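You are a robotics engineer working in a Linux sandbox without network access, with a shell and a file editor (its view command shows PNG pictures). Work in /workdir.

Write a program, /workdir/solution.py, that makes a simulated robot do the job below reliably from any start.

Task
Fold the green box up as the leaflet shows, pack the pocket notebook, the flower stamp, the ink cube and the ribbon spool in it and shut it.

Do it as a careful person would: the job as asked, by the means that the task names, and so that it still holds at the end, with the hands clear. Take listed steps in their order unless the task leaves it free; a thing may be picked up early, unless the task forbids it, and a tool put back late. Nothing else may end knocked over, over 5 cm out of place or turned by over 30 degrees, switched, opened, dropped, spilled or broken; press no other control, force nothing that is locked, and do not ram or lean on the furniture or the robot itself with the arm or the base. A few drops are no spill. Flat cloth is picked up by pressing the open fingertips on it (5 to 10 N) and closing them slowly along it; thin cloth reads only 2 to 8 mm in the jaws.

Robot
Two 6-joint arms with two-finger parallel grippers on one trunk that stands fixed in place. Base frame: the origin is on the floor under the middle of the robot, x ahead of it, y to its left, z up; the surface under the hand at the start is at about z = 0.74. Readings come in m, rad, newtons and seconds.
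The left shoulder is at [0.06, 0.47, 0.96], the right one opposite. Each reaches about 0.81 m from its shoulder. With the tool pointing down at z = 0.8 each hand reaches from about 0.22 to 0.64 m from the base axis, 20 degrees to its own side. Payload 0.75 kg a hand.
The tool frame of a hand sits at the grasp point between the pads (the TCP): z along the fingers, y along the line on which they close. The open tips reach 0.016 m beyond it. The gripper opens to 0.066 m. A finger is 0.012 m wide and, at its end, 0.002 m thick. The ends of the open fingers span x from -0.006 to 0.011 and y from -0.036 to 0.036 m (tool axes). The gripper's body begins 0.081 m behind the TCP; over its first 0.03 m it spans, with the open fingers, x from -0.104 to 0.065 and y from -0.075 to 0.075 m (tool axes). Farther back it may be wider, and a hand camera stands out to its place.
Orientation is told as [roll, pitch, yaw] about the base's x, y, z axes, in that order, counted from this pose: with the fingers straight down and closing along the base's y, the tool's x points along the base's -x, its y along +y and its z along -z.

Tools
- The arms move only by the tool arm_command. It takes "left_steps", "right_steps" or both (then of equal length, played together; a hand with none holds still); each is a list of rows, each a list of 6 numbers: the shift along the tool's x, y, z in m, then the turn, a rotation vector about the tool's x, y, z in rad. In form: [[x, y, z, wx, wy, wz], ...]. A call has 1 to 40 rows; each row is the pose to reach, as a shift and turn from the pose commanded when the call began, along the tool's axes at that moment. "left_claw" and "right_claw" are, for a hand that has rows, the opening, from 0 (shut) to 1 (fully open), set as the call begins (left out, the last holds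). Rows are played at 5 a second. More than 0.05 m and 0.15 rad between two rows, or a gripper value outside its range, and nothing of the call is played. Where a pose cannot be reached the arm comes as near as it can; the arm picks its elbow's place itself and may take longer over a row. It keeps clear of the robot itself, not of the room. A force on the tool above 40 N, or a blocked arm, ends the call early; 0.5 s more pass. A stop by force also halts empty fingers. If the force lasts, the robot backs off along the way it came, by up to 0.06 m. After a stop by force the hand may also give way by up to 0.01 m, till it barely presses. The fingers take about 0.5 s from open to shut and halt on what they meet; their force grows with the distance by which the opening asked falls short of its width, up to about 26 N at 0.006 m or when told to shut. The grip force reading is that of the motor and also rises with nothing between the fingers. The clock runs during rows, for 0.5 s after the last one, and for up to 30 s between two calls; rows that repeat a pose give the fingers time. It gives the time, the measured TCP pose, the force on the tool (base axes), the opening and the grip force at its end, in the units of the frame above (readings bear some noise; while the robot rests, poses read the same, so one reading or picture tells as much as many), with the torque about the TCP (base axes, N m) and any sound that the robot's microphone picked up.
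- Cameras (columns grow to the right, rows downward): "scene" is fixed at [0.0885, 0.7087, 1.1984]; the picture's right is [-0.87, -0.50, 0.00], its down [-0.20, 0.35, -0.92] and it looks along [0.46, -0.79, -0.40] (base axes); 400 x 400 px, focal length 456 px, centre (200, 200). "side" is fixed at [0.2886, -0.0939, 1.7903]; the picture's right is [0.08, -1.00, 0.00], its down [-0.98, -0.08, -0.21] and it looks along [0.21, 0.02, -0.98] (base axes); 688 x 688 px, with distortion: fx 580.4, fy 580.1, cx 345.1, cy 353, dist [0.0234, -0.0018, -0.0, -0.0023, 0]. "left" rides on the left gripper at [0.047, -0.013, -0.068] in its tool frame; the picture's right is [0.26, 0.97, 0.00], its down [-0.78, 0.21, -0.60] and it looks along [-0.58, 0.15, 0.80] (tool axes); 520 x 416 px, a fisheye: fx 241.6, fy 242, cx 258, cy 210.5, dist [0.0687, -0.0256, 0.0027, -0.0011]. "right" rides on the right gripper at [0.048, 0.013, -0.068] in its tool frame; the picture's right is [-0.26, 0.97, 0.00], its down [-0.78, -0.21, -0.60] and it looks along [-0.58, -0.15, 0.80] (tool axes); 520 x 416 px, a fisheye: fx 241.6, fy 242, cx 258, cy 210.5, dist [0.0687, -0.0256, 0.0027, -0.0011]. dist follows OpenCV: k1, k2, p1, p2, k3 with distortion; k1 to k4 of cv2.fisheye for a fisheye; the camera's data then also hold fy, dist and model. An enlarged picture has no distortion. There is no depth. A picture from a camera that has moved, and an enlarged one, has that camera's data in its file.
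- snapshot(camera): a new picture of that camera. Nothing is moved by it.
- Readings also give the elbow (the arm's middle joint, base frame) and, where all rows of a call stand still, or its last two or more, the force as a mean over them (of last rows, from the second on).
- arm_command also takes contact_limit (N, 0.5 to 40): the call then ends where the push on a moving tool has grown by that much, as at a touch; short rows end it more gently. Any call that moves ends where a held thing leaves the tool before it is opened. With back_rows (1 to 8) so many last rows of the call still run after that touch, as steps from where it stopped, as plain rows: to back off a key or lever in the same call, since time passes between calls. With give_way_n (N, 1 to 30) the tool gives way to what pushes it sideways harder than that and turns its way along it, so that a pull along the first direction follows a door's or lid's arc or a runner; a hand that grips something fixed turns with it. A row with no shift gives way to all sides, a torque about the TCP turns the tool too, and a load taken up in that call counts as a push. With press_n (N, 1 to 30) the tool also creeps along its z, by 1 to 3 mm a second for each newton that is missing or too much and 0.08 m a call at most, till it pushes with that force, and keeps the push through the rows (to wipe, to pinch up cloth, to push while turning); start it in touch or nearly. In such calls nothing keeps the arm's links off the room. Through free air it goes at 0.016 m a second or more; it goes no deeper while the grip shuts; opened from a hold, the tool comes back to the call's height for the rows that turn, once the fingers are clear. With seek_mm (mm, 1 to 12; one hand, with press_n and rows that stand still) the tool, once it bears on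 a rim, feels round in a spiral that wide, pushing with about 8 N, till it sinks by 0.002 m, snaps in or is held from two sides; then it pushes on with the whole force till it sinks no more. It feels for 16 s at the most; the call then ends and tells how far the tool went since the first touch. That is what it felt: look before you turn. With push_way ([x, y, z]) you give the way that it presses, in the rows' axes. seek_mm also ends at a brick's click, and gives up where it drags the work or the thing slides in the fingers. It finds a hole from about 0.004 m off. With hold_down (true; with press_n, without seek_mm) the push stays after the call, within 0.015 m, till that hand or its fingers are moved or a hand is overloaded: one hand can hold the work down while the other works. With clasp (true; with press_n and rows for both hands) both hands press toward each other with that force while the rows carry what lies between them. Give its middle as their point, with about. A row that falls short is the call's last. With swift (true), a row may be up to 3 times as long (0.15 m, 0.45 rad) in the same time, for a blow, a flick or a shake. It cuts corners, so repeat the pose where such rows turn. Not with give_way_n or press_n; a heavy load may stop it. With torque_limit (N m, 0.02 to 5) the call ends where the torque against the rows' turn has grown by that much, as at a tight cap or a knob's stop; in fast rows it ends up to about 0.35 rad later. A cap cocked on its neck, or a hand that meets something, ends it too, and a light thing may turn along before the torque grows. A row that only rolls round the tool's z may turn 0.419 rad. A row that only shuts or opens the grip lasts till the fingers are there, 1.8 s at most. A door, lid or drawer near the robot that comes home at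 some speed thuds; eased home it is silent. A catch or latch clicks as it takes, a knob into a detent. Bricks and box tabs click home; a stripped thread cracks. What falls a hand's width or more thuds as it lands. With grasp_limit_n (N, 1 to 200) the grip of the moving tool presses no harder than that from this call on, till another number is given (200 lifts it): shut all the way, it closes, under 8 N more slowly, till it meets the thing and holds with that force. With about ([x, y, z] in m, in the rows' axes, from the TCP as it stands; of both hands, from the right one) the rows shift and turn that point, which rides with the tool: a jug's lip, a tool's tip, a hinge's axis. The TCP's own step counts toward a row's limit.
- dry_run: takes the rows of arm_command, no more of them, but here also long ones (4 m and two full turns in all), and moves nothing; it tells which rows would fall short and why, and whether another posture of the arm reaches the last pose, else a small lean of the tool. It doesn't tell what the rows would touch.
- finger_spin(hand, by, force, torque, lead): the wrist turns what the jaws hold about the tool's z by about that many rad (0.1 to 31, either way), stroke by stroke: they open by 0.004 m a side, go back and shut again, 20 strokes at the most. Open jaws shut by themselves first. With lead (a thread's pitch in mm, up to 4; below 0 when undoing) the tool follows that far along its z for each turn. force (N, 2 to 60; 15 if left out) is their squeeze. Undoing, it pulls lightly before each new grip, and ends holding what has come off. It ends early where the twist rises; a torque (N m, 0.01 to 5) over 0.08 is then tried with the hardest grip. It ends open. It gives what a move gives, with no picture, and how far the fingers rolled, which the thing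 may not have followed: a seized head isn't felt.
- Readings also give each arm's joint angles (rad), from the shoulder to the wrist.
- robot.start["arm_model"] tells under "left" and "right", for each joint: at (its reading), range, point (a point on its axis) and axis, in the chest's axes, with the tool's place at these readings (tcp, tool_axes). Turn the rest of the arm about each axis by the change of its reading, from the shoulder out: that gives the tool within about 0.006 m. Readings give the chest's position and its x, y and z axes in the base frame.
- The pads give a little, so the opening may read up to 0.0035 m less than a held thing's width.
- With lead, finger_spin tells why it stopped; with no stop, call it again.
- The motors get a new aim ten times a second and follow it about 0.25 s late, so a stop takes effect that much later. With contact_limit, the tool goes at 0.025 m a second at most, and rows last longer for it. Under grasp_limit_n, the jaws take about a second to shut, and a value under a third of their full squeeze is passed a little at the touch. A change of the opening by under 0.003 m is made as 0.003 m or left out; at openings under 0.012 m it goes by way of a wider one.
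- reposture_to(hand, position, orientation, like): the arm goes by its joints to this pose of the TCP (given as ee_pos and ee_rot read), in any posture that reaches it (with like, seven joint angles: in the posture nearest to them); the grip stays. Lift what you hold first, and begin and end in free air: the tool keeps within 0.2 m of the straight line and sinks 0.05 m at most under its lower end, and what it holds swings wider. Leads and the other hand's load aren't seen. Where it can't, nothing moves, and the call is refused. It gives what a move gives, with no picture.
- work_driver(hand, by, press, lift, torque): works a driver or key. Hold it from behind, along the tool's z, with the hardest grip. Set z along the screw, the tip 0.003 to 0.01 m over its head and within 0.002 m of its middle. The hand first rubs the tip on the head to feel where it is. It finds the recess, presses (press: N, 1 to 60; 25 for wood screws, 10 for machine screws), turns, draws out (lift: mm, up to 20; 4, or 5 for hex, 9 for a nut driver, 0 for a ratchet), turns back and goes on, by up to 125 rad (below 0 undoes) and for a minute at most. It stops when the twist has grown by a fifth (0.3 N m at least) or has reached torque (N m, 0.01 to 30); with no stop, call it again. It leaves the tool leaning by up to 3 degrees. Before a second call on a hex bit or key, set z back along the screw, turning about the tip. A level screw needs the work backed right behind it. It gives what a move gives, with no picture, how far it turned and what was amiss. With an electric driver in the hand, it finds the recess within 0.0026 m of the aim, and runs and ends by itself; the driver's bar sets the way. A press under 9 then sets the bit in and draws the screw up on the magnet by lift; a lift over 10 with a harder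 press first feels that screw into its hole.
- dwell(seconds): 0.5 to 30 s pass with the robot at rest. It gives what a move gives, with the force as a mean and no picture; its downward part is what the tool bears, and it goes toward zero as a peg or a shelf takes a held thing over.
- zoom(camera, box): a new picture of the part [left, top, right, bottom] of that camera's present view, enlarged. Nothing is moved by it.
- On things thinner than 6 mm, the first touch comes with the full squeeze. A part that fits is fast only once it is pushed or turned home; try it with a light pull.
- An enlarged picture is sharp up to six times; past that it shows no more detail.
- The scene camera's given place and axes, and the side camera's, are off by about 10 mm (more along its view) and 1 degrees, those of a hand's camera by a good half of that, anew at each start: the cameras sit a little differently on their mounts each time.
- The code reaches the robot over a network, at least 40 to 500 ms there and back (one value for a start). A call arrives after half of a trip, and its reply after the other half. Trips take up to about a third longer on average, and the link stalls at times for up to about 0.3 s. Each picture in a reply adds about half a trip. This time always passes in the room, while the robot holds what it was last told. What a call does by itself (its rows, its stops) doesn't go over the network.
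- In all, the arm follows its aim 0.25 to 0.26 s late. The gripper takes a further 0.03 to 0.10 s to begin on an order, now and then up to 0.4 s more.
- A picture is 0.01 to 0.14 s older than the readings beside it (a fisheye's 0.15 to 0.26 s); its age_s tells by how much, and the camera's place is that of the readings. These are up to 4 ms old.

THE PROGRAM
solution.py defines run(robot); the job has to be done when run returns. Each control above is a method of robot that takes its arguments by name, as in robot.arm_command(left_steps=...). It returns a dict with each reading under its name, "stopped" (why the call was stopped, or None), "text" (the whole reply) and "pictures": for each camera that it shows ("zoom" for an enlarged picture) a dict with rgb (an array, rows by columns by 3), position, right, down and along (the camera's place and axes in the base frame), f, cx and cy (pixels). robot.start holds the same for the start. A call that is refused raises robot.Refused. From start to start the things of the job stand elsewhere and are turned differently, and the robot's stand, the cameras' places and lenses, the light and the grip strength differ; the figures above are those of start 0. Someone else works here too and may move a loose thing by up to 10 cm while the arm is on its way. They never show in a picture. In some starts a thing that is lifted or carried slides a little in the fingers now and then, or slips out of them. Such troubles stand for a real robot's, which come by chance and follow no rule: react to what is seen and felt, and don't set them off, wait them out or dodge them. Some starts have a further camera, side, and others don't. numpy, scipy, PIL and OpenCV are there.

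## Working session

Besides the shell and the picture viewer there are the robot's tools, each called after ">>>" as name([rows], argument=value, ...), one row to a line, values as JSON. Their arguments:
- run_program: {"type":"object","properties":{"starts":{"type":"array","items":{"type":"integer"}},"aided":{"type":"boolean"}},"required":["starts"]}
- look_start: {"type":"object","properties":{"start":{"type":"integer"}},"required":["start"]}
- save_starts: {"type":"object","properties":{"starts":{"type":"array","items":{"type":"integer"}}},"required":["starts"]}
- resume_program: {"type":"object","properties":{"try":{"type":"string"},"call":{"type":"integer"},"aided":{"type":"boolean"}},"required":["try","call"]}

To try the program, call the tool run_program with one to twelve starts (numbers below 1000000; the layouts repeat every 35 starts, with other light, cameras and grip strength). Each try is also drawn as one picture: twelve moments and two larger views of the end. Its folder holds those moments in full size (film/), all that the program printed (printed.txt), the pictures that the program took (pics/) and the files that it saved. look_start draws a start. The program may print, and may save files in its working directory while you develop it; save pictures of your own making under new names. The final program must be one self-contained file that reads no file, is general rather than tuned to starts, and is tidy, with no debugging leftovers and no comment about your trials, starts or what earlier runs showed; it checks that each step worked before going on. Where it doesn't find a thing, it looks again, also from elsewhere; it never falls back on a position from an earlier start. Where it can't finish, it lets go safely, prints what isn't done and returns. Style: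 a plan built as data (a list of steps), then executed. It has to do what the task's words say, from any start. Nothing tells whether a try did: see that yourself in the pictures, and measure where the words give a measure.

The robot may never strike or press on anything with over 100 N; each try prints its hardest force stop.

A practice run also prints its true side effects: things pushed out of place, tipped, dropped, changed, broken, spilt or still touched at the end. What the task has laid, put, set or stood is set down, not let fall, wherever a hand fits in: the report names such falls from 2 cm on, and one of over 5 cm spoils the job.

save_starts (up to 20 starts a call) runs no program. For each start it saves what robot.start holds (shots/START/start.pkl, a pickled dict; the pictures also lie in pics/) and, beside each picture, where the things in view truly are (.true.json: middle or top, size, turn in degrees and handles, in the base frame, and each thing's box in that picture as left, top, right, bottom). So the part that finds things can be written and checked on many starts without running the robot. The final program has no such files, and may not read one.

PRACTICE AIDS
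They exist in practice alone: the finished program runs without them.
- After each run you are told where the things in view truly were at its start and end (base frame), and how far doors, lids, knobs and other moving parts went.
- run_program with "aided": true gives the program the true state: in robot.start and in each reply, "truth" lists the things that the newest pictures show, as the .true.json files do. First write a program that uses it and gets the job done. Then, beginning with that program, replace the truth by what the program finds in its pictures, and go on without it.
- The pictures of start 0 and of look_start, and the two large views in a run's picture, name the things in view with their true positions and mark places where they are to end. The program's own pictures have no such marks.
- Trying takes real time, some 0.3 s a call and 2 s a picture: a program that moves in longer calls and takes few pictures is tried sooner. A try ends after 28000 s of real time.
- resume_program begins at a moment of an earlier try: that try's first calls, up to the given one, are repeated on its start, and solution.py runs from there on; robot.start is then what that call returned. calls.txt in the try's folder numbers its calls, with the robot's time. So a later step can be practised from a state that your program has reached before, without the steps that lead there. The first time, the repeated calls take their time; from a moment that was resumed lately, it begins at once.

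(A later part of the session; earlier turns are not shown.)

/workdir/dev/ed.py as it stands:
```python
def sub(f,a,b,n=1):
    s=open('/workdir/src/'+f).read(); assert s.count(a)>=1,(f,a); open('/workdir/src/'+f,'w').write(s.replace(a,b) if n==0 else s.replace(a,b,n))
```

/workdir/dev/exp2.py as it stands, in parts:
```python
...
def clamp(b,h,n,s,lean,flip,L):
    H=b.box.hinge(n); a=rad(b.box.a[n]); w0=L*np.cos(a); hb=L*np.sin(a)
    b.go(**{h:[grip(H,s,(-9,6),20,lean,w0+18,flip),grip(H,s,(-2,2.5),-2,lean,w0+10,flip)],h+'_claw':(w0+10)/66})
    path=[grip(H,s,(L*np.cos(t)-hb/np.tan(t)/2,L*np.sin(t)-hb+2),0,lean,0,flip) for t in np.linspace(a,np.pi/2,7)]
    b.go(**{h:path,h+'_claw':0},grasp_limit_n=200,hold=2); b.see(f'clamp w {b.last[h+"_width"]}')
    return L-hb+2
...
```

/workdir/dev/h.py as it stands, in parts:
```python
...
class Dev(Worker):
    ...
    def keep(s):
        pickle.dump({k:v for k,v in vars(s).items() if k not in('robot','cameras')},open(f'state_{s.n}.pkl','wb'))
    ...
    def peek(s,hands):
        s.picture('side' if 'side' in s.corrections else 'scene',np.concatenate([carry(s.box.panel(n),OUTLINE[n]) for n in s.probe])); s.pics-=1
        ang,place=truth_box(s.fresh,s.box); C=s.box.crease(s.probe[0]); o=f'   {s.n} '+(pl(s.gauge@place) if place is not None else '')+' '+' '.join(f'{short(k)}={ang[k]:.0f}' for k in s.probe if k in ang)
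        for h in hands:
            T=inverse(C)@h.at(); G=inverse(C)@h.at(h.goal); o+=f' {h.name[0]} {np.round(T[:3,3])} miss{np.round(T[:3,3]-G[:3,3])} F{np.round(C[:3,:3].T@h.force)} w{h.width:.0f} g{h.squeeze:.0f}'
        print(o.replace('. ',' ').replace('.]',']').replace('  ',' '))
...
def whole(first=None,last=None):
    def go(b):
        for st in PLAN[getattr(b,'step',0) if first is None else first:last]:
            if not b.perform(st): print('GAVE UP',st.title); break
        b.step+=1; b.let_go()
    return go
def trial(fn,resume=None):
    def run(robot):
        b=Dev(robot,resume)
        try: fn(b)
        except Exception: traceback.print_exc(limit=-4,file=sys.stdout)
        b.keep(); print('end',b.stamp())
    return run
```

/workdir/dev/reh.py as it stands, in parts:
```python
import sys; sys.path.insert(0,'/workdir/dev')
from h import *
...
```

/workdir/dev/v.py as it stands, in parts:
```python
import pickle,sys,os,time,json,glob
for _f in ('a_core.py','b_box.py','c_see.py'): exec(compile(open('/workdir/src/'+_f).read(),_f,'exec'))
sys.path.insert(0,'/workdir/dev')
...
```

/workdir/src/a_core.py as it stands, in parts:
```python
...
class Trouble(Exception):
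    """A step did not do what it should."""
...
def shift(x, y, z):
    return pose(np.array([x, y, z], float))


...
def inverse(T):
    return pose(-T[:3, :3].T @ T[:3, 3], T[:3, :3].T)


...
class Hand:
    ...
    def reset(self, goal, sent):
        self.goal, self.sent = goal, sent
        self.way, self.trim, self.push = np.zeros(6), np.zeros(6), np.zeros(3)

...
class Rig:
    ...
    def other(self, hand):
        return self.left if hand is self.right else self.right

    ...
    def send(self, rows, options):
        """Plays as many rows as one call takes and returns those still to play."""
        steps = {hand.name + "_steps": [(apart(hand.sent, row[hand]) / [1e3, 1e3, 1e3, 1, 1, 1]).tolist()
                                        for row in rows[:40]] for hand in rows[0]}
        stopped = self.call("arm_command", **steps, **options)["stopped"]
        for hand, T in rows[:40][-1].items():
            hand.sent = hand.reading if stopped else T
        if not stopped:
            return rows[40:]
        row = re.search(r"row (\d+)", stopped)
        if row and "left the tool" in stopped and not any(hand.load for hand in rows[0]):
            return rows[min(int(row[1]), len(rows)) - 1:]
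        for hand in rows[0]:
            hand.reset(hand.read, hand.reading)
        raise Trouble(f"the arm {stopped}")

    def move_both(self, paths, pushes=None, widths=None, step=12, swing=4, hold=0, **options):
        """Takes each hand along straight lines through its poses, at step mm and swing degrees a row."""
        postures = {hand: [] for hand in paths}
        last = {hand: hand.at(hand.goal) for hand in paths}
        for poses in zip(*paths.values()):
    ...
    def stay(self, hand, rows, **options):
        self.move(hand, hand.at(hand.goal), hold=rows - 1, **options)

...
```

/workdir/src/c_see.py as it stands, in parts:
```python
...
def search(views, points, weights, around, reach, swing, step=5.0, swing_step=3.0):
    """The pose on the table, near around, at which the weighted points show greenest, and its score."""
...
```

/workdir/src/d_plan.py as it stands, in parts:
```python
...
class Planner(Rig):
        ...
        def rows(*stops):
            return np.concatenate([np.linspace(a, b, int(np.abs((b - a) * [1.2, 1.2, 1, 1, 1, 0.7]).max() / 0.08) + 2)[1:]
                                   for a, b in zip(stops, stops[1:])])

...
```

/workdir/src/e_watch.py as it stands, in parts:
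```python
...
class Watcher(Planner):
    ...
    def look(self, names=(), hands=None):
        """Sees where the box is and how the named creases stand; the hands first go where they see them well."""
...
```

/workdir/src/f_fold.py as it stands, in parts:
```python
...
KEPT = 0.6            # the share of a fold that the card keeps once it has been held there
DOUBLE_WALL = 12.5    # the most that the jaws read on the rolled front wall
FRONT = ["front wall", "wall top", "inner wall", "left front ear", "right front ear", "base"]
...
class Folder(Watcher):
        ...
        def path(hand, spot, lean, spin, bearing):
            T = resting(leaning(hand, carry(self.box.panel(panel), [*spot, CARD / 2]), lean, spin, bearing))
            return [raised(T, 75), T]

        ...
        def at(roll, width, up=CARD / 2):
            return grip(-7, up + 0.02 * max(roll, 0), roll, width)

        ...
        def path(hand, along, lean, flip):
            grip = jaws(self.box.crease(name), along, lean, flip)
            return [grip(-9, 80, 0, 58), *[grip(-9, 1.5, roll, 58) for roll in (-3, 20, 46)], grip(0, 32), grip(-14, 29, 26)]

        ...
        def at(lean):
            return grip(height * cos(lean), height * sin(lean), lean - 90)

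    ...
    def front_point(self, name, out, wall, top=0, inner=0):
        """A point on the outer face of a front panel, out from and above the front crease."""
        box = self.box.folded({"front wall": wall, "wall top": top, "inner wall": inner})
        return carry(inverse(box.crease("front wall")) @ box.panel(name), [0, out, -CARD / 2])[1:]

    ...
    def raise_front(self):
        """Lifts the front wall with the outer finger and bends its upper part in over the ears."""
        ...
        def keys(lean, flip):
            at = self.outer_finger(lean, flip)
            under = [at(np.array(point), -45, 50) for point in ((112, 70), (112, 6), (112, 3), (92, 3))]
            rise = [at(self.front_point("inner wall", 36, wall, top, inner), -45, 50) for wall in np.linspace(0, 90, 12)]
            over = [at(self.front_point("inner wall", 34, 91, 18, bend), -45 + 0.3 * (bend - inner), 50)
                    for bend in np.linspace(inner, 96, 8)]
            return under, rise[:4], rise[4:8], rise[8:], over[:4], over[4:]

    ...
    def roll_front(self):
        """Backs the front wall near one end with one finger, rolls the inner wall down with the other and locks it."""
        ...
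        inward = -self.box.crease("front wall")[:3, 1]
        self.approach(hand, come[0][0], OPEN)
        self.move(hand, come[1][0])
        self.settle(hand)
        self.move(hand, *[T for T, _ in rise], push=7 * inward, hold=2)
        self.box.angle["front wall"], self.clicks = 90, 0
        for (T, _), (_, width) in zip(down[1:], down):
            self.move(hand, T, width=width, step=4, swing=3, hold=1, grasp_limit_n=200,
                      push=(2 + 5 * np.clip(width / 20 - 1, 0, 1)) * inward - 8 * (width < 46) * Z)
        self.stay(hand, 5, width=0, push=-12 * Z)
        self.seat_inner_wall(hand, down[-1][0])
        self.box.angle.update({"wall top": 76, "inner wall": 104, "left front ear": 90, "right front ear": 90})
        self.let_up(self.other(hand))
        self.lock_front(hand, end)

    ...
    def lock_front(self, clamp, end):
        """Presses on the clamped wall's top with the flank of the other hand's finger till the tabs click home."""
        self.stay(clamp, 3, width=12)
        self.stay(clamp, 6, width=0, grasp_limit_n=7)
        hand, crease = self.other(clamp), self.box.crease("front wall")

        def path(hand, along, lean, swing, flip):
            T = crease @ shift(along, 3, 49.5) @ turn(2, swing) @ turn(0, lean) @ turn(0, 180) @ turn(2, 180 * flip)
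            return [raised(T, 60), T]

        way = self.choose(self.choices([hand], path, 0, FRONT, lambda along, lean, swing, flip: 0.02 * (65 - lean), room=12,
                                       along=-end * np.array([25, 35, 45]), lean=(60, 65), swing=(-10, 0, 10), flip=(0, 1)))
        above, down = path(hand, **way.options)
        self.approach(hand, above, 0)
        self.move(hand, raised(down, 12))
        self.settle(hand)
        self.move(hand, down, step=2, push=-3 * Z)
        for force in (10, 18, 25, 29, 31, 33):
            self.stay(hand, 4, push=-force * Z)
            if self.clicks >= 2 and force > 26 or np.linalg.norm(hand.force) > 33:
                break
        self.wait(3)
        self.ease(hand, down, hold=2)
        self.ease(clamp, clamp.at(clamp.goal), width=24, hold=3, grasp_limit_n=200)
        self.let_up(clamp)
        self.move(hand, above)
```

>>> resume_program(try="084_start0", call=576, aided=true)

```text
start 0: the program ran to its end; ended at 1132 s after 84 calls; force stops 0; side effects: none; picture: runs/086_start0/film.png
truly, at the start (base frame, m): green box middle [0.487, -0.109, 0.741], turned -1.0 degrees; pocket notebook middle [0.627, 0.297, 0.748], turned -35.0 degrees; green box inside top [0.487, -0.107, 0.743], turned -1.0 degrees; flower stamp middle [0.43, 0.277, 0.75], turned 10.0 degrees; ink cube middle [0.37, -0.438, 0.75], turned -88.0 degrees; ribbon spool middle [0.558, -0.429, 0.749], turned -169.0 degrees; green box left front ear middle [0.376, -0.215, 0.741], turned to -0.0 degrees (shut 90.0, open 0.0); green box left side middle [0.377, -0.108, 0.741], turned to 0.0 degrees (shut 90.0, open 0.0); green box front wall middle [0.486, -0.214, 0.741], turned to -0.0 degrees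 (shut 90.0, open 0.0); green box wall top middle [0.486, -0.241, 0.741], turned to -0.0 degrees (shut 90.0, open 0.0); green box inner wall middle [0.485, -0.268, 0.741], turned to 0.0 degrees (shut 90.0, open 0.0); green box left lid wing middle [0.39, 0.101, 0.741], turned to 0.0 degrees (shut 90.0, open 0.0); green box left back ear middle [0.379, -0.003, 0.741], turned to 0.0 degrees (shut 90.0, open 0.0); green box back wall middle [0.489, -0.004, 0.741], turned to -0.0 degrees (shut 90.0, open 0.0); green box right front ear middle [0.596, -0.218, 0.741], turned to -0.0 degrees (shut 90.0, open 0.0); green box lid middle [0.49, 0.096, 0.741], turned to 0.0 degrees (shut 90.0, open 0.0)
truly, at the end (base frame, m): green box middle [0.421, -0.08, 0.741], turned -3.0 degrees; pocket notebook middle [0.627, 0.297, 0.748], turned -35.0 degrees; green box inside top [0.421, -0.078, 0.743], turned -3.0 degrees; flower stamp middle [0.43, 0.277, 0.75], turned 10.0 degrees; ink cube middle [0.37, -0.438, 0.75], turned -88.0 degrees; ribbon spool middle [0.558, -0.429, 0.749], turned -169.0 degrees; green box left back ear middle [0.366, 0.004, 0.765], turned to 85.2 degrees (shut 90.0, open 0.0); green box inner wall middle [0.416, -0.165, 0.79], turned to 62.6 degrees (shut 90.0, open 0.0); green box wall top middle [0.414, -0.189, 0.782], turned to 54.3 degrees (shut 90.0, open 0.0); green box left side middle [0.334, -0.074, 0.765], turned to 89.9 degrees (shut 90.0, open 0.0); green box left front ear middle [0.359, -0.156, 0.765], turned to 87.3 degrees (shut 90.0, open 0.0); green box front wall middle [0.415, -0.176, 0.76], turned to 52.2 degrees (shut 90.0, open 0.0); green box back wall middle [0.427, 0.025, 0.741], turned to 0.0 degrees (shut 90.0, open 0.0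); green box right back ear middle [0.486, -0.003, 0.765], turned to 86.1 degrees (shut 90.0, open 0.0); green box right front ear middle [0.473, -0.162, 0.765], turned to 87.3 degrees (shut 90.0, open 0.0); green box left lid wing middle [0.333, 0.134, 0.742], turned to 0.4 degrees (shut 90.0, open 0.0)
truly, parts that move: green box left front ear turns from 90 (shut) to 0 (open) degrees: -0 at the start, -0 to 93.6 on the way, 87.3 at the end; green box left side turns from 90 (shut) to 0 (open) degrees: 0 at the start, 0 to 90 on the way, 89.9 at the end; green box front wall turns from 90 (shut) to 0 (open) degrees: -0 at the start, -0 to 90.5 on the way, 52.2 at the end; green box wall top turns from 90 (shut) to 0 (open) degrees: -0 at the start, -0 to 96.7 on the way, 54.3 at the end; green box inner wall turns from 90 (shut) to 0 (open) degrees: 0 at the start, 0 to 109.5 on the way, 62.6 at the end; green box left lid wing turns from 90 (shut) to 0 (open) degrees: 0 at the start, 0 to 0.4 on the way, 0.4 at the end; green box left back ear turns from 90 (shut) to 0 (open) degrees: 0 at the start, 0 to 85.3 on the way, 85.2 at the end; green box back wall turns from 90 (shut) to 0 (open) degrees: -0 at the start, -0.3 to 0.3 on the way, 0 at the end
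  way 576 r 0.88 le=-15,fl=0
  way 578 l 0.88 sp=(36, 45),le=30,sp=90,be=0
  605 (417,-72,-1.5) fw=89 wt=97 iw=62 r [-38 -10 21] miss[ 3 -7 1] F[ 3 0 12] w19 g26
  607 (417,-72,-1.4) fw=89 wt=81 iw=85 r [-37 -8 22] miss[ 3 -5 2] F[ -9 -7 -10] w15 g26
  609 (418,-72,-1.4) fw=90 wt=70 iw=107 r [-38 -6 22] miss[ 2 -3 2] F[-13 -8 -11] w12 g26
  611 (418,-72,-1.4) fw=90 wt=70 iw=107 r [-38 -5 22] miss[ 2 -2 1] F[10 6 14] w10 g23
  614 (418,-72,-1.4) fw=90 wt=71 iw=109 l [ -38 -129  1] miss[-2 -2 -2] F[ 5 -6 5] w0 g21
  616 (418,-72,-1.4) fw=90 wt=71 iw=109 l [ -36 -127  76] miss[ 0 -1 -2] F[-0 0 -5] w0 g21
  618 (418,-76,-2.0) fw=89 wt=73 iw=100 r [-38 -2 15] miss[ 3 1 -5] F[5 4 7] w14 g8
  620 (418,-76,-1.9) fw=89 wt=72 iw=100 r [-38 -2 15] miss[ 2 1 -5] F[5 3 7] w14 g8
  way 620 l 0.84 al=25,le=65,sw=10,fl=1
  623 (418,-76,-1.9) fw=89 wt=72 iw=102 l [ 25  1 107] miss[ 0 -2 -3] F[-0 -2 2] w0 g20
  626 (418,-76,-2.0) fw=89 wt=72 iw=102 l [25 2 60] miss[-0 -1 -2] F[ 6 -8 6] w0 g21
  628 (418,-76,-2.0) fw=89 wt=71 iw=102 l [23 3 62] miss[-2 0 1] F[ 2 -5 4] w0 g20
  630 (418,-76,-2.0) fw=89 wt=71 iw=102 l [25 3 61] miss[ 0 -0 -1] F[-2 3 -7] w0 g21
  632 (418,-77,-1.7) fw=89 wt=71 iw=102 l [25 3 51] miss[ 0 -0 2] F[ 7 -11 11] w0 g20
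  634 (418,-77,-1.7) fw=89 wt=71 iw=102 l [25 3 51] miss[-0 -0 1] F[ 2 -2 11] w0 g20
  636 (418,-77,-1.7) fw=89 wt=71 iw=102 l [25 3 51] miss[-0 0 1] F[-0 1 19] w0 g20
  638 (418,-77,-1.7) fw=89 wt=72 iw=102 l [25 3 50] miss[-0 0 1] F[ 6 -6 32] w0 g20
  640 (418,-77,-1.7) fw=89 wt=72 iw=102 l [25 4 50] miss[-0 1 0] F[ 4 -3 36] w0 g19
  643 (418,-77,-1.5) fw=89 wt=71 iw=102 l [25 3 51] miss[-0 0 2] F[ 5 -7 6] w0 g20
  645 (419,-78,-2.1) fw=88 wt=72 iw=87 r [-38 -4 17] miss[ 3 -1 -4] F[9 5 1] w24 g1
  647 (419,-78,-2.3) fw=88 wt=72 iw=87 r [-38 -4 17] miss[ 3 -1 -3] F[8 5 1] w24 g0
  649 (419,-75,-2.4) fw=84 wt=64 iw=64 r [-39 -4 94] miss[ 1 -1 -1] F[ 0 -1 -5] w24 g0
  651 (420,-73,-2.8) fw=52 wt=54 iw=63 l [ 27  3 108] miss[ 2 -0 -1] F[-7 10 -9] w0 g21
  look 660 (419,-73,-2.5) err(-0.8,-0.2,0.4) rfe=57/87 lfe=91/87 fw=55/52 wt=33/54 iw=85/63
end [660 p144 1132s real 137 cpu 16]
```

```bash
cd /workdir; grep -l "click" runs/*/printed.txt; for r in $(grep -l "click" runs/*/printed.txt | tail -4); do echo == $r; grep -B14 -A6 "click" $r | cut -c1-190 | head -60; done
```

```text
runs/061_start0/printed.txt
runs/068_start0/printed.txt
== runs/061_start0/printed.txt
low r [-1.  22.3] [-12.6  22.3] miss [-0.4 -2.8  9. ] F [11.  6.  7.] w11.6 g4 [345] [384.5 -95.6] iw=121 wt=52
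7N r [ 0.  21.8] [-9.6 21.8] miss [-1.2 -2.9  8.5] F [12.  7.  6.] w9.6 g7 [347] [384.6 -94.8] wt=56
10 l [ 2.1 52.7]  miss [-3.3  0.6  3.2] F [ 1. -5. 12.] w0.0 g20 [350] [384.2 -95.9] bw=-1 iw=120 wt=59
18 l [-0.5 51.8]  miss [-3.2  0.4  2.3] F [ 0. -2. 20.] w0.0 g20 [352] [384.2 -95.7] iw=117 wt=63
25 l [-0.4 50.2]  miss [-3.3  0.2  0.7] F [ 0. -0. 29.] w0.0 g21 [354] [384.2 -95.8] iw=104 wt=76

  TEXT 355 ['heard: click, click']
29 l [-1.1 48.7]  miss [-3.4 -0.4 -0.8] F [ 2. -4. 34.] w0.0 g21 [356] [384.2 -95.6] bw=-0 iw=92 wt=89
 r [ 1.2 19. ] [-8.4 19. ] miss [-2.5 -2.3  5.8] F [5. 4. 3.] w9.6 g7 [358] [384.  -95.5] iw=91
open r [ 4.9 19. ] [-9.5 19. ] miss [-3.2 -1.2  5.8] F [9. 5. 2.] w14.4 g0 [360] [384.  -95.5] 

 [362]  [384.  -95.5] 3.6 tilt 0 rfe=90 lfe=90 fw=90 iw=91 wt=89 ls=89 rs=89 lbe=84 rbe=85
shut r [ 1.4 19.1] [-7.4 19.1] miss [-3.4 -1.9  5.8] F [3. 3. 3.] w8.8 g26 [364] [384.  -95.6] 
== runs/068_start0/printed.txt

 [336] light [384.8 -97.9] -0.7 tilt 0 rfe=90 iw=122 wt=50 fw=90 rs=88 lfe=90 rbe=85 lbe=84 ls=88
l 0.21 {'along': 35, 'lean': 65, 'swing': 10, 'flip': 1} | 10 l [ 2.9 52.9]  miss [-2.2 -0.1  3.4] F [ 2. -4. 12.] w0.0 g20 [346] [384.8 -99.2] bw=-1 iw=120 wt=58
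18 l [ 1.7 52.3]  miss [-2.3  0.4  2.8] F [ 1. -2. 21.] w0.0 g20 [348] [384.8 -99.3] iw=117 wt=63

  TEXT 349 ['heard: click, click']
25 l [ 1.1 49.9]  miss [-3.  -0.1  0.4] F [ 4. -6. 31.] w0.0 g20 [350] [384.8 -99.4] fw=90 iw=100 wt=80

 [358] free [384.6 -98.9] 0.2 tilt 0 wt=79 lfe=90 rfe=90 iw=100 fw=90 ls=89 rs=89 lbe=84 rbe=85
start l 1.00 {'along': 0, 'lean': 0, 'flip': 0} | squeeze 6.2 8.6 21.4 | 10 5.4 9.9 23.1 | 22 4.4 9.8 22.2 | 34 1.0 7.9 21.4 | top -3.4 9.4 16.6 | 
 [378] lid flap [384.7 -98.8] 0.4 tilt 0 lf=23 lbe=84 rbe=85 ls=89 rs=89 iw=100
clamp 2.0 | 
```

```bash
cd /workdir; cat > /tmp/e.py <<'EOF'
import sys; sys.path.insert(0,'/workdir/dev')
from ed import sub
sub('f_fold.py','''        self.stay(clamp, 3, width=12)
        self.stay(clamp, 6, width=0, grasp_limit_n=7)
''','''        self.stay(clamp, 6, width=0, grasp_limit_n=7, push=-4 * Z)
''')
EOF
python /tmp/e.py; cat > solution.py <<'EOF'
import sys; sys.path.insert(0,'/workdir/dev')
from h import *
def go(b):
    seat=b.lock_front
    def f(*a):
        del b.lock_front; b.keep(); print('kept',b.n)
        b.probe=['front wall','wall top','inner wall']; b.peek([a[0]]); seat(*a)
    b.lock_front=f
    try: b.roll_front()
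    finally: b.probe=None
    b.look(FRONT_WALLS)
run=trial(go,(84,576))
EOF
```

```text
(no output)
```

>>> resume_program(try="084_start0", call=576, aided=true)

```text
start 0: the program ran to its end; ended at 1140 s after 83 calls; force stops 0; side effects: none; picture: runs/087_start0/film.png
truly, at the start (base frame, m): green box middle [0.487, -0.109, 0.741], turned -1.0 degrees; pocket notebook middle [0.627, 0.297, 0.748], turned -35.0 degrees; green box inside top [0.487, -0.107, 0.743], turned -1.0 degrees; flower stamp middle [0.43, 0.277, 0.75], turned 10.0 degrees; ink cube middle [0.37, -0.438, 0.75], turned -88.0 degrees; ribbon spool middle [0.558, -0.429, 0.749], turned -169.0 degrees; green box left front ear middle [0.376, -0.215, 0.741], turned to -0.0 degrees (shut 90.0, open 0.0); green box left side middle [0.377, -0.108, 0.741], turned to 0.0 degrees (shut 90.0, open 0.0); green box front wall middle [0.486, -0.214, 0.741], turned to -0.0 degrees (shut 90.0, open 0.0); green box wall top middle [0.486, -0.241, 0.741], turned to -0.0 degrees (shut 90.0, open 0.0); green box inner wall middle [0.485, -0.268, 0.741], turned to 0.0 degrees (shut 90.0, open 0.0); green box left lid wing middle [0.39, 0.101, 0.741], turned to 0.0 degrees (shut 90.0, open 0.0); green box left back ear middle [0.379, -0.003, 0.741], turned to 0.0 degrees (shut 90.0, open 0.0); green box back wall middle [0.489, -0.004, 0.741], turned to -0.0 degrees (shut 90.0, open 0.0); green box right front ear middle [0.596, -0.218, 0.741], turned to -0.0 degrees (shut 90.0, open 0.0); green box lid middle [0.49, 0.096, 0.741], turned to 0.0 degrees (shut 90.0, open 0.0)
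truly, at the end (base frame, m): green box middle [0.426, -0.066, 0.741], turned -2.0 degrees; pocket notebook middle [0.627, 0.297, 0.748], turned -35.0 degrees; green box inside top [0.426, -0.064, 0.743], turned -2.0 degrees; flower stamp middle [0.43, 0.277, 0.75], turned 10.0 degrees; ink cube middle [0.37, -0.438, 0.75], turned -88.0 degrees; ribbon spool middle [0.558, -0.429, 0.749], turned -169.0 degrees; green box left back ear middle [0.369, 0.017, 0.765], turned to 85.2 degrees (shut 90.0, open 0.0); green box left side middle [0.34, -0.062, 0.765], turned to 89.6 degrees (shut 90.0, open 0.0); green box inner wall middle [0.423, -0.153, 0.794], turned to 50.8 degrees (shut 90.0, open 0.0); green box wall top middle [0.422, -0.175, 0.782], turned to 55.3 degrees (shut 90.0, open 0.0); green box left front ear middle [0.366, -0.143, 0.765], turned to 87.1 degrees (shut 90.0, open 0.0); green box back wall middle [0.431, 0.039, 0.741], turned to 0.0 degrees (shut 90.0, open 0.0); green box right back ear middle [0.49, 0.012, 0.765], turned to 86.1 degrees (shut 90.0, open 0.0); green box front wall middle [0.422, -0.162, 0.76], turned to 52.2 degrees (shut 90.0, open 0.0); green box right front ear middle [0.48, -0.148, 0.765], turned to 87.3 degrees (shut 90.0, open 0.0); green box right side middle [0.513, -0.069, 0.765], turned to 89.9 degrees (shut 90.0, open 0.0)
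truly, parts that move: green box left front ear turns from 90 (shut) to 0 (open) degrees: -0 at the start, -0 to 93.7 on the way, 87.1 at the end; green box left side turns from 90 (shut) to 0 (open) degrees: 0 at the start, 0 to 89.9 on the way, 89.6 at the end; green box front wall turns from 90 (shut) to 0 (open) degrees: -0 at the start, -0 to 90.5 on the way, 52.2 at the end; green box wall top turns from 90 (shut) to 0 (open) degrees: -0 at the start, -0 to 96.1 on the way, 55.3 at the end; green box inner wall turns from 90 (shut) to 0 (open) degrees: 0 at the start, 0 to 86.7 on the way, 50.8 at the end; green box left lid wing turns from 90 (shut) to 0 (open) degrees: 0 at the start, 0 to 0 on the way, 0 at the end; green box left back ear turns from 90 (shut) to 0 (open) degrees: 0 at the start, 0 to 85.3 on the way, 85.2 at the end; green box back wall turns from 90 (shut) to 0 (open) degrees: -0 at the start, -0.8 to 2.1 on the way, 0 at the end
  way 576 r 0.88 le=-15,fl=0
  way 578 l 0.88 sp=(36, 45),le=30,sp=90,be=0
  TEXT 601 stopped in row 2 (right hand): the held thing left the tool
  TEXT 604 stopped in row 3 (right hand): the held thing left the tool
  TEXT 606 stopped in row 2 (right hand): the held thing left the tool
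kept 616
  617 (425,-75,-1.0) fw=89 wt=80 iw=87 r [-46 -4 29] miss[-6 -1 9] F[ 6 4 10] w13 g19
  619 (425,-75,-1.0) fw=89 wt=80 iw=87 r [-46 -4 29] miss[-6 -1 9] F[7 5 4] w14 g9
  way 619 l 0.84 al=25,le=65,sw=10,fl=1
  622 (425,-74,-1.1) fw=89 wt=80 iw=87 l [ 17  6 145] miss[-8 3 35] F[-2 1 2] w0 g21
  625 (425,-74,-1.1) fw=89 wt=80 iw=87 l [25 2 61] miss[-0 -1 -1] F[ 5 -8 5] w0 g20
  627 (425,-74,-1.1) fw=89 wt=80 iw=87 l [25 2 60] miss[-0 -1 -1] F[ 7 -8 5] w0 g20
  629 (425,-74,-1.1) fw=89 wt=80 iw=87 l [24 3 61] miss[-1 -0 -1] F[ 6 -9 5] w0 g20
  631 (425,-74,-1.1) fw=89 wt=80 iw=87 l [26 3 50] miss[ 1 -0 1] F[ 5 -8 8] w0 g21
  633 (425,-74,-1.1) fw=89 wt=80 iw=87 l [25 3 50] miss[ 0 -0 0] F[ 6 -6 11] w0 g20
  635 (425,-74,-1.1) fw=89 wt=80 iw=86 l [25 3 50] miss[0 0 0] F[ 2 -2 20] w0 g20
  637 (425,-74,-1.1) fw=89 wt=81 iw=86 l [25 4 49] miss[ 0 1 -0] F[ 5 -5 29] w0 g20
  639 (425,-74,-1.1) fw=89 wt=81 iw=86 l [25 4 49] miss[-0 1 -0] F[ 3 -2 34] w0 g20
  642 (425,-74,-1.1) fw=89 wt=81 iw=85 l [25 4 50] miss[0 1 1] F[ 1 -2 4] w0 g21
  644 (425,-75,-1.0) fw=87 wt=81 iw=69 r [-45 -7 28] miss[-5 -4 8] F[-1 0 1] w24 g0
  646 (425,-75,-1.1) fw=87 wt=81 iw=69 r [-45 -7 28] miss[-5 -4 8] F[ 0 -0 0] w24 g1
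  648 (425,-74,-1.1) fw=85 wt=69 iw=51 r [-42 -5 105] miss[-2 -2 9] F[-0 -1 -6] w24 g0
  650 (425,-59,-1.5) fw=52 wt=55 iw=51 l [ 26  3 107] miss[ 1 -0 -2] F[-8 10 -8] w0 g20
  look 659 (424,-60,-1.4) err(-0.5,-0.6,0.1) rfe=54/87 lfe=90/87 fw=58/52 wt=6/55 iw=98/51
end [659 p144 1139s real 109 cpu 15]
```

```bash
cd /workdir; cat > /tmp/e.py <<'EOF'
import sys; sys.path.insert(0,'/workdir/dev')
from ed import sub
sub('f_fold.py','''            over = [at(self.front_point("inner wall", 34, 91, 18, bend), -45 + 0.3 * (bend - inner), 50)
                    for bend in np.linspace(inner, 96, 8)]
''','''            over = [at(self.front_point("inner wall", 34, wall, 18, bend), -45 + 0.3 * (bend - inner), 50)
                    for wall, bend in zip((89, 84, 79, 76, 75, 75, 75, 75), np.linspace(inner, 110, 8))]
''')
EOF
python /tmp/e.py; cat > solution.py <<'EOF'
import sys; sys.path.insert(0,'/workdir/dev')
from h import *
def go(b):
    b.probe=['front wall','wall top','inner wall']
    b.raise_front()
    b.probe=None
    b.look(FRONT_WALLS)
run=trial(go,(84,540))
EOF
```

```text
(no output)
```

>>> resume_program(try="084_start0", call=540, aided=true)

```text
start 0: the program ran to its end; ended at 1012 s after 57 calls; force stops 0; side effects: none; picture: runs/088_start0/film.png
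truly, at the start (base frame, m): green box middle [0.487, -0.109, 0.741], turned -1.0 degrees; pocket notebook middle [0.627, 0.297, 0.748], turned -35.0 degrees; green box inside top [0.487, -0.107, 0.743], turned -1.0 degrees; flower stamp middle [0.43, 0.277, 0.75], turned 10.0 degrees; ink cube middle [0.37, -0.438, 0.75], turned -88.0 degrees; ribbon spool middle [0.558, -0.429, 0.749], turned -169.0 degrees; green box left front ear middle [0.376, -0.215, 0.741], turned to -0.0 degrees (shut 90.0, open 0.0); green box left side middle [0.377, -0.108, 0.741], turned to 0.0 degrees (shut 90.0, open 0.0); green box front wall middle [0.486, -0.214, 0.741], turned to -0.0 degrees (shut 90.0, open 0.0); green box wall top middle [0.486, -0.241, 0.741], turned to -0.0 degrees (shut 90.0, open 0.0); green box inner wall middle [0.485, -0.268, 0.741], turned to 0.0 degrees (shut 90.0, open 0.0); green box left lid wing middle [0.39, 0.101, 0.741], turned to 0.0 degrees (shut 90.0, open 0.0); green box left back ear middle [0.379, -0.003, 0.741], turned to 0.0 degrees (shut 90.0, open 0.0); green box back wall middle [0.489, -0.004, 0.741], turned to -0.0 degrees (shut 90.0, open 0.0); green box right front ear middle [0.596, -0.218, 0.741], turned to -0.0 degrees (shut 90.0, open 0.0); green box lid middle [0.49, 0.096, 0.741], turned to 0.0 degrees (shut 90.0, open 0.0)
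truly, at the end (base frame, m): green box middle [0.418, -0.079, 0.741], turned -3.0 degrees; pocket notebook middle [0.627, 0.297, 0.748], turned -35.0 degrees; green box inside top [0.418, -0.077, 0.743], turned -3.0 degrees; flower stamp middle [0.43, 0.277, 0.75], turned 10.0 degrees; ink cube middle [0.37, -0.438, 0.75], turned -88.0 degrees; ribbon spool middle [0.558, -0.429, 0.749], turned -169.0 degrees; green box left side middle [0.331, -0.075, 0.765], turned to 89.4 degrees (shut 90.0, open 0.0); green box left back ear middle [0.361, 0.004, 0.765], turned to 85.3 degrees (shut 90.0, open 0.0); green box inner wall middle [0.412, -0.185, 0.801], turned to 70.0 degrees (shut 90.0, open 0.0); green box left front ear middle [0.356, -0.156, 0.765], turned to 86.4 degrees (shut 90.0, open 0.0); green box right back ear middle [0.482, -0.002, 0.765], turned to 86.4 degrees (shut 90.0, open 0.0); green box wall top middle [0.412, -0.195, 0.778], turned to 4.1 degrees (shut 90.0, open 0.0); green box right side middle [0.504, -0.083, 0.765], turned to 89.4 degrees (shut 90.0, open 0.0); green box back wall middle [0.423, 0.026, 0.741], turned to 0.0 degrees (shut 90.0, open 0.0); green box front wall middle [0.413, -0.177, 0.759], turned to 46.6 degrees (shut 90.0, open 0.0); green box right front ear middle [0.471, -0.162, 0.765], turned to 86.4 degrees (shut 90.0, open 0.0)
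truly, parts that move: green box left front ear turns from 90 (shut) to 0 (open) degrees: -0 at the start, -0 to 90.5 on the way, 86.4 at the end; green box left side turns from 90 (shut) to 0 (open) degrees: 0 at the start, 0 to 89.4 on the way, 89.4 at the end; green box front wall turns from 90 (shut) to 0 (open) degrees: -0 at the start, -0.2 to 90.6 on the way, 46.6 at the end; green box wall top turns from 90 (shut) to 0 (open) degrees: -0 at the start, -0 to 15.2 on the way, 4.1 at the end; green box inner wall turns from 90 (shut) to 0 (open) degrees: 0 at the start, 0 to 118.3 on the way, 70 at the end; green box left lid wing turns from 90 (shut) to 0 (open) degrees: 0 at the start, 0 to 0.3 on the way, 0.3 at the end; green box left back ear turns from 90 (shut) to 0 (open) degrees: 0 at the start, 0 to 85.3 on the way, 85.3 at the end; green box back wall turns from 90 (shut) to 0 (open) degrees: -0 at the start, -0.1 to 2.2 on the way, 0 at the end
  way 540 r 1.00 le=0,fl=0
  542 (416,-73,-2.2) fw=-0 r [ 10 397 381] miss[ 0 -0 -2] F[-2 -1 -5] w66 g0
  way 543 l 0.96 sp=(0, 62),le=10,sp=225,be=-30
  545 (416,-73,-2.3) l [  1 -145  76] miss[ 1 -1 -2] F[ 8 -9 1] w0 g20
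  551 (416,-73,-2.3) l [  1 -145  6] miss[ 1 -1 -1] F[-1 1 3] w0 g20
  553 (417,-73,-2.2) l [  2 -145  1] miss[ 2 -2 -1] F[-4 6 8] w0 g21
  555 (417,-73,-2.2) l [  2 -145  1] miss[ 2 -2 -1] F[ 4 -2 11] w0 g20
  557 (417,-73,-2.2) l [  1 -145  1] miss[ 1 -1 -2] F[-8 9 16] w0 g20
  559 (417,-73,-2.2) fw=-0 wt=2 iw=19 r [ 1 95 89] miss[1 0 1] F[-3 -0 4] w50 g0
  562 (416,-73,-2.1) fw=-0 wt=2 iw=19 r [ 1 94 24] miss[ 1 -0 1] F[4 1 3] w50 g0
  564 (416,-73,-2.1) fw=-0 wt=2 iw=19 r [ 0 76 21] miss[0 1 0] F[6 2 4] w50 g0
  566 (416,-73,-2.2) fw=18 wt=11 iw=33 r [-0 49 72] miss[-0 5 -3] F[ 2 2 -8] w50 g1
  568 (417,-73,-2.1) fw=58 wt=11 iw=34 r [ -1  3 100] miss[-1 1 2] F[ 4 3 -4] w50 g1
  570 (416,-73,-1.9) fw=91 wt=11 iw=34 r [ -1 -43 98] miss[-1 1 1] F[7 7 4] w50 g0
  572 (416,-73,-1.9) fw=90 wt=15 iw=46 r [ 0 -49 86] miss[ 0 -8 7] F[6 3 7] w49 g0
  574 (416,-73,-2.0) fw=83 wt=15 iw=111 r [ 0 -46 51] miss[ 0 -3 1] F[6 4 6] w49 g0
  576 (416,-73,-2.1) fw=82 wt=13 iw=112 r [ 1 -45 52] miss[ 1 -2 2] F[-9 -9 0] w49 g0
  578 (416,-73,-2.1) fw=82 wt=13 iw=114 r [ 0 -45 51] miss[ 0 -2 1] F[3 0 8] w49 g0
  580 (416,-73,-2.0) fw=83 wt=13 iw=115 r [ 0 -44 50] miss[ 0 -1 0] F[5 1 7] w49 g0
  583 (416,-73,-2.1) fw=47 wt=4 iw=70 r [ 1 -45 106] miss[ 1 0 -1] F[-7 -5 -4] w50 g0
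  585 (416,-73,-2.0) fw=47 wt=4 iw=70 r [ 1 -14 138] miss[ 1 0 -1] F[-8 -5 -4] w50 g0
  587 (417,-73,-2.2) fw=47 wt=4 iw=70 l [  2 -145  1] miss[ 2 -2 -1] F[ 2 -2 6] w0 g20
  589 (416,-73,-2.0) fw=47 wt=4 iw=70 l [  1 -145  76] miss[ 1 -1 -1] F[ 0 1 -5] w0 g20
  look 597 (416,-73,-1.9) err(-0.4,-0.6,0.0) fw=46/47 wt=11/4 iw=64/70
end [597 p137 1012s real 74 cpu 10]
```

```bash
cd /workdir; cat > /tmp/e.py <<'EOF'
import sys; sys.path.insert(0,'/workdir/dev')
from ed import sub
sub('f_fold.py','np.linspace(inner, 110, 8)','np.linspace(inner, 104, 8)')
sub('f_fold.py','''- 8 * (width < 46) * Z)
        self.stay(hand, 5, width=0, push=-12 * Z)
''','''- 5 * (22 < width < 46) * Z)
        self.stay(hand, 5, width=0, push=np.zeros(3))
''')
EOF
python /tmp/e.py; cat > solution.py <<'EOF'
import sys; sys.path.insert(0,'/workdir/dev')
from h import *
def go(b):
    b.probe=['front wall','wall top','inner wall']
    try: b.roll_front()
    finally: b.probe=None
    b.look(FRONT_WALLS)
run=trial(go,(88,597))
EOF
```

```text
(no output)
```

>>> resume_program(try="088_start0", call=597, aided=true)

```text
start 0: the program ran to its end; ended at 1140 s after 108 calls; force stops 0; side effects: none; picture: runs/089_start0/film.png
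truly, at the start (base frame, m): green box middle [0.487, -0.109, 0.741], turned -1.0 degrees; pocket notebook middle [0.627, 0.297, 0.748], turned -35.0 degrees; green box inside top [0.487, -0.107, 0.743], turned -1.0 degrees; flower stamp middle [0.43, 0.277, 0.75], turned 10.0 degrees; ink cube middle [0.37, -0.438, 0.75], turned -88.0 degrees; ribbon spool middle [0.558, -0.429, 0.749], turned -169.0 degrees; green box left front ear middle [0.376, -0.215, 0.741], turned to -0.0 degrees (shut 90.0, open 0.0); green box left side middle [0.377, -0.108, 0.741], turned to 0.0 degrees (shut 90.0, open 0.0); green box front wall middle [0.486, -0.214, 0.741], turned to -0.0 degrees (shut 90.0, open 0.0); green box wall top middle [0.486, -0.241, 0.741], turned to -0.0 degrees (shut 90.0, open 0.0); green box inner wall middle [0.485, -0.268, 0.741], turned to 0.0 degrees (shut 90.0, open 0.0); green box left lid wing middle [0.39, 0.101, 0.741], turned to 0.0 degrees (shut 90.0, open 0.0); green box left back ear middle [0.379, -0.003, 0.741], turned to 0.0 degrees (shut 90.0, open 0.0); green box back wall middle [0.489, -0.004, 0.741], turned to -0.0 degrees (shut 90.0, open 0.0); green box right front ear middle [0.596, -0.218, 0.741], turned to -0.0 degrees (shut 90.0, open 0.0); green box lid middle [0.49, 0.096, 0.741], turned to 0.0 degrees (shut 90.0, open 0.0)
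truly, at the end (base frame, m): green box middle [0.426, -0.081, 0.742], turned -2.0 degrees; pocket notebook middle [0.627, 0.297, 0.748], turned -35.0 degrees; green box inside top [0.426, -0.079, 0.743], turned -2.0 degrees; flower stamp middle [0.43, 0.277, 0.75], turned 10.0 degrees; ink cube middle [0.37, -0.438, 0.75], turned -88.0 degrees; ribbon spool middle [0.558, -0.429, 0.749], turned -169.0 degrees; green box left back ear middle [0.369, 0.001, 0.765], turned to 85.2 degrees (shut 90.0, open 0.0); green box left side middle [0.34, -0.078, 0.765], turned to 90.5 degrees (shut 90.0, open 0.0); green box wall top middle [0.423, -0.16, 0.789], turned to 78.2 degrees (shut 90.0, open 0.0); green box left front ear middle [0.366, -0.158, 0.765], turned to 89.6 degrees (shut 90.0, open 0.0); green box back wall middle [0.429, 0.024, 0.742], turned to -0.0 degrees (shut 90.0, open 0.0); green box front wall middle [0.423, -0.163, 0.765], turned to 89.5 degrees (shut 90.0, open 0.0); green box inner wall middle [0.424, -0.156, 0.767], turned to 100.7 degrees (shut 90.0, open 0.0); green box right back ear middle [0.488, -0.003, 0.765], turned to 86.3 degrees (shut 90.0, open 0.0); green box left lid wing middle [0.332, 0.13, 0.742], turned to 0.3 degrees (shut 90.0, open 0.0); green box right front ear middle [0.48, -0.161, 0.765], turned to 89.6 degrees (shut 90.0, open 0.0)
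truly, parts that move: green box left front ear turns from 90 (shut) to 0 (open) degrees: -0 at the start, -0 to 90.5 on the way, 89.6 at the end; green box left side turns from 90 (shut) to 0 (open) degrees: 0 at the start, 0 to 90.6 on the way, 90.5 at the end; green box front wall turns from 90 (shut) to 0 (open) degrees: -0 at the start, -0.1 to 90.7 on the way, 89.5 at the end; green box wall top turns from 90 (shut) to 0 (open) degrees: -0 at the start, -0 to 79.9 on the way, 78.2 at the end; green box inner wall turns from 90 (shut) to 0 (open) degrees: 0 at the start, 0 to 135.6 on the way, 100.7 at the end; green box left lid wing turns from 90 (shut) to 0 (open) degrees: 0 at the start, 0 to 0.3 on the way, 0.3 at the end; green box left back ear turns from 90 (shut) to 0 (open) degrees: 0 at the start, 0 to 85.3 on the way, 85.2 at the end; green box back wall turns from 90 (shut) to 0 (open) degrees: -0 at the start, -0.5 to 3.9 on the way, -0 at the end
5] w25 g2
  TEXT 640 stopped in row 3 (right hand): the held thing left the tool
  642 (419,-71,-0.9) fw=90 wt=17 iw=136 r [-38 -11 23] miss[ 2 -5 3] F[7 7 1] w21 g3
  644 (420,-71,-0.9) fw=90 wt=22 iw=135 r [-39 -11 28] miss[ 1 -8 8] F[5 3 0] w19 g8
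  646 (420,-71,-0.9) fw=91 wt=31 iw=132 r [-40 -9 28] miss[ 1 -6 8] F[10 6 0] w15 g21
  648 (423,-71,-0.7) fw=91 wt=35 iw=130 r [-43 -9 33] miss[-2 -6 13] F[-14 -9 -8] w14 g18
  650 (423,-71,-0.3) fw=91 wt=35 iw=130 r [-43 -8 33] miss[-2 -5 13] F[-15 -9 -7] w14 g19
  652 (423,-73,-0.2) fw=91 wt=33 iw=131 r [-44 -8 32] miss[-3 -5 12] F[-11 -7 -11] w15 g22
  654 (423,-74,-0.5) fw=91 wt=28 iw=133 r [-43 -7 29] miss[-3 -4 9] F[-14 -7 -11] w16 g26
  656 (421,-75,-0.5) fw=91 wt=54 iw=124 r [-42 -2 24] miss[-2 1 4] F[11 8 7] w9 g23
  659 (422,-74,-0.8) fw=91 wt=58 iw=121 l [ -42 -122  10] miss[-6 5 7] F[-1 1 -6] w0 g21
  661 (422,-74,-0.9) fw=91 wt=58 iw=121 l [ -42 -121 106] miss[-6 6 28] F[ 0 1 -6] w0 g20
  663 (423,-74,-1.0) fw=91 wt=58 iw=120 r [-42 -3 24] miss[-2 0 3] F[7 5 0] w9 g8
  way 663 l 0.84 al=25,le=65,sw=10,fl=1
  666 (423,-73,-1.1) fw=91 wt=58 iw=120 l [ 18  6 140] miss[-7 3 31] F[ 0 -1 2] w0 g21
  669 (423,-72,-1.1) fw=91 wt=58 iw=120 l [25 1 59] miss[ 0 -2 -3] F[ 6 -8 6] w0 g20
  671 (423,-72,-1.1) fw=91 wt=58 iw=120 l [24 2 61] miss[-1 -1 -1] F[ 5 -8 5] w0 g20
  673 (423,-72,-1.1) fw=91 wt=58 iw=120 l [24 3 60] miss[-1 -0 -1] F[ 4 -6 3] w0 g20
  675 (423,-72,-1.1) fw=91 wt=58 iw=120 l [26 3 59] miss[ 1 -0 -2] F[-2 4 0] w0 g21
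  677 (425,-74,-1.0) fw=90 wt=59 iw=120 l [25 3 52] miss[0 0 3] F[ 6 -11  9] w0 g20
  679 (425,-75,-1.0) fw=91 wt=59 iw=120 l [25 4 52] miss[-0 1 2] F[ 5 -5 12] w0 g20
  681 (425,-75,-0.9) fw=90 wt=60 iw=119 l [25 4 52] miss[-0 1 2] F[ 0 -1 20] w0 g20
  683 (425,-75,-0.9) fw=90 wt=70 iw=110 l [25 4 51] miss[-0 1 1] F[ 3 -3 27] w0 g20
  TEXT 684 heard: click, click
  685 (425,-75,-0.9) fw=90 wt=80 iw=101 l [25 4 49] miss[-0 1 -0] F[ 0 -1 33] w0 g20
  688 (425,-75,-0.9) fw=90 wt=80 iw=100 l [25 3 50] miss[0 0 1] F[ 6 -8 7] w0 g20
  690 (425,-75,-0.9) fw=90 wt=78 iw=101 r [-43 -3 24] miss[-3 0 4] F[ 5 4 -1] w24 g0
  692 (425,-75,-0.9) fw=90 wt=78 iw=101 r [-43 -3 24] miss[-3 0 4] F[ 4 4 -2] w24 g0
  694 (425,-75,-0.9) fw=90 wt=78 iw=101 r [-43 -4 105] miss[-2 -1 10] F[ 0 0 -5] w24 g0
  696 (424,-74,-1.1) fw=90 wt=78 iw=101 l [ 26  2 108] miss[ 1 -1 -2] F[-8 9 -8] w0 g21
  look 705 (424,-75,-0.8) err(-0.1,-0.1,0.3) fw=90/90 wt=111/78 iw=72/101
end [705 p144 1139s real 170 cpu 12]
```

```bash
cd /workdir; head -32 runs/089_start0/printed.txt | cut -c1-150
```

```text
  way 597 r 0.88 le=-15,fl=0
  599 (416,-73,-2.0) fw=47 wt=4 iw=70 r [ 11 396 381] miss[ 0 -1 -3] F[-1 0 -5] w66 g0
  way 600 l 0.88 sp=(36, 45),le=30,sp=90,be=0
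  602 (416,-73,-2.0) fw=47 wt=4 iw=70 l [ -35 -127  78] miss[ 1 -0 -0] F[-1 2 3] w0 g20
  608 (416,-73,-1.9) fw=47 iw=70 l [ -35 -128  5] miss[ 1 -2 -3] F[ 5 -6 4] w0 g20
  610 (416,-73,-1.9) fw=47 iw=70 l [ -36 -125  8] miss[0 1 0] F[-2 3 -6] w0 g20
  612 (416,-73,-1.9) fw=47 iw=70 l [ -35 -126  2] miss[ 1 1 -1] F[ 3 -3 3] w0 g20
  614 (416,-73,-2.1) fw=47 iw=70 l [ -35 -126  1] miss[ 1 1 -2] F[0 0 6] w0 g20
  616 (416,-72,-2.1) fw=47 iw=70 l [ -35 -126  0] miss[ 1 1 -3] F[-5 6 14] w0 g20
  618 (416,-73,-2.0) fw=47 wt=4 iw=70 r [-38 53 91] miss[ 2 -1 1] F[-2 0 3] w66 g0
  621 (416,-73,-2.0) fw=47 wt=4 iw=70 r [-39  9 45] miss[ 1 0 -0] F[8 3 4] w66 g0
  623 (416,-72,-1.9) fw=90 wt=4 iw=70 r [-41 -13 64] miss[-1 -0 1] F[0 4 4] w66 g0
  625 (416,-72,-2.0) fw=90 wt=4 iw=70 r [-41 -16 58] miss[-1 -2 3] F[ 0 4 -6] w66 g0
  627 (416,-72,-1.9) fw=90 wt=4 iw=70 r [-43 -15 58] miss[-3 -2 5] F[2 5 3] w60 g1
  629 (417,-72,-1.7) fw=90 wt=4 iw=70 r [-42 -17 52] miss[-1 -3 3] F[-0 4 -5] w55 g1
  631 (417,-72,-1.7) fw=90 wt=5 iw=77 r [-42 -19 48] miss[-1 -3 4] F[ 2 5 -4] w49 g1
  633 (417,-71,-1.6) fw=90 wt=8 iw=97 r [-39 -19 38] miss[ 1 -4 0] F[8 7 4] w44 g1
  635 (417,-71,-1.3) fw=90 wt=9 iw=109 r [-39 -18 33] miss[ 1 -4 1] F[9 8 5] w38 g1
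  637 (418,-71,-1.4) fw=88 wt=10 iw=123 r [-38 -15 28] miss[ 2 -4 0] F[10 10 5] w32 g3
  639 (418,-71,-1.4) fw=90 wt=10 iw=136 r [-37 -12 23] miss[ 3 -4 -0] F[10 7 5] w25 g2
  TEXT 640 stopped in row 3 (right hand): the held thing left the tool
  642 (419,-71,-0.9) fw=90 wt=17 iw=136 r [-38 -11 23] miss[ 2 -5 3] F[7 7 1] w21 g3
  644 (420,-71,-0.9) fw=90 wt=22 iw=135 r [-39 -11 28] miss[ 1 -8 8] F[5 3 0] w19 g8
  646 (420,-71,-0.9) fw=91 wt=31 iw=132 r [-40 -9 28] miss[ 1 -6 8] F[10 6 0] w15 g21
  648 (423,-71,-0.7) fw=91 wt=35 iw=130 r [-43 -9 33] miss[-2 -6 13] F[-14 -9 -8] w14 g18
  650 (423,-71,-0.3) fw=91 wt=35 iw=130 r [-43 -8 33] miss[-2 -5 13] F[-15 -9 -7] w14 g19
  652 (423,-73,-0.2) fw=91 wt=33 iw=131 r [-44 -8 32] miss[-3 -5 12] F[-11 -7 -11] w15 g22
  654 (423,-74,-0.5) fw=91 wt=28 iw=133 r [-43 -7 29] miss[-3 -4 9] F[-14 -7 -11] w16 g26
  656 (421,-75,-0.5) fw=91 wt=54 iw=124 r [-42 -2 24] miss[-2 1 4] F[11 8 7] w9 g23
  659 (422,-74,-0.8) fw=91 wt=58 iw=121 l [ -42 -122  10] miss[-6 5 7] F[-1 1 -6] w0 g21
  661 (422,-74,-0.9) fw=91 wt=58 iw=121 l [ -42 -121 106] miss[-6 6 28] F[ 0 1 -6] w0 g20
  663 (423,-74,-1.0) fw=91 wt=58 iw=120 r [-42 -3 24] miss[-2 0 3] F[7 5 0] w9 g8
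```

```bash
cd /workdir; cat > /tmp/e.py <<'EOF'
import sys; sys.path.insert(0,'/workdir/dev')
from ed import sub
sub('f_fold.py','''- 5 * (22 < width < 46) * Z)
        self.stay(hand, 5, width=0, push=np.zeros(3))
''','''- 6 * (width < 46) * Z)
        self.stay(hand, 7, width=0, push=-12 * Z)
''')
sub('f_fold.py','''        hand, crease = self.other(clamp), self.box.crease("front wall")

''','''        hand, crease = self.other(clamp), self.box.crease("front wall")
        crease = crease @ shift(0, (inverse(crease) @ clamp.at())[1, 3], 0)

''')
sub('f_fold.py','shift(along, 3, 49.5)','shift(along, 1, 49.5)')
sub('f_fold.py','DOUBLE_WALL = 12.5','DOUBLE_WALL = 11.5')
sub('a_core.py','''        for hand, T in rows[:40][-1].items():
            hand.sent = hand.reading if stopped else T
        if not stopped:
            return rows[40:]
        row = re.search(r"row (\\d+)", stopped)
        if row and "left the tool" in stopped and not any(hand.load for hand in rows[0]):
            return rows[min(int(row[1]), len(rows)) - 1:]
        for hand in rows[0]:
            hand.reset(hand.read, hand.reading)
        raise Trouble(f"the arm {stopped}")
''','''        if not stopped:
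            for hand, T in rows[:40][-1].items():
                hand.sent = T
            return rows[40:]
        held, row = {hand: hand.sent for hand in self.hands}, re.search(r"row (\\d+)", stopped)
        for hand in self.hands:
            hand.sent = hand.reading
        if row and "left the tool" in stopped and not any(hand.load for hand in self.hands):
            return [{**held, **poses} for poses in rows[min(int(row[1]), len(rows)) - 1:]]
        for hand in self.hands:
            hand.reset(hand.read, hand.reading)
        raise Trouble("the arm " + re.split(r";| \\(the", stopped)[0])
''')
EOF
python /tmp/e.py; cat > solution.py <<'EOF'
import sys; sys.path.insert(0,'/workdir/dev')
from h import *
def go(b):
    b.probe=['front wall','wall top','inner wall']
    try: b.roll_front()
    finally: b.probe=None
    b.look(FRONT_WALLS)
    whole(13,19)(b)
run=trial(go,(88,597))
EOF
```

```text
(no output)
```

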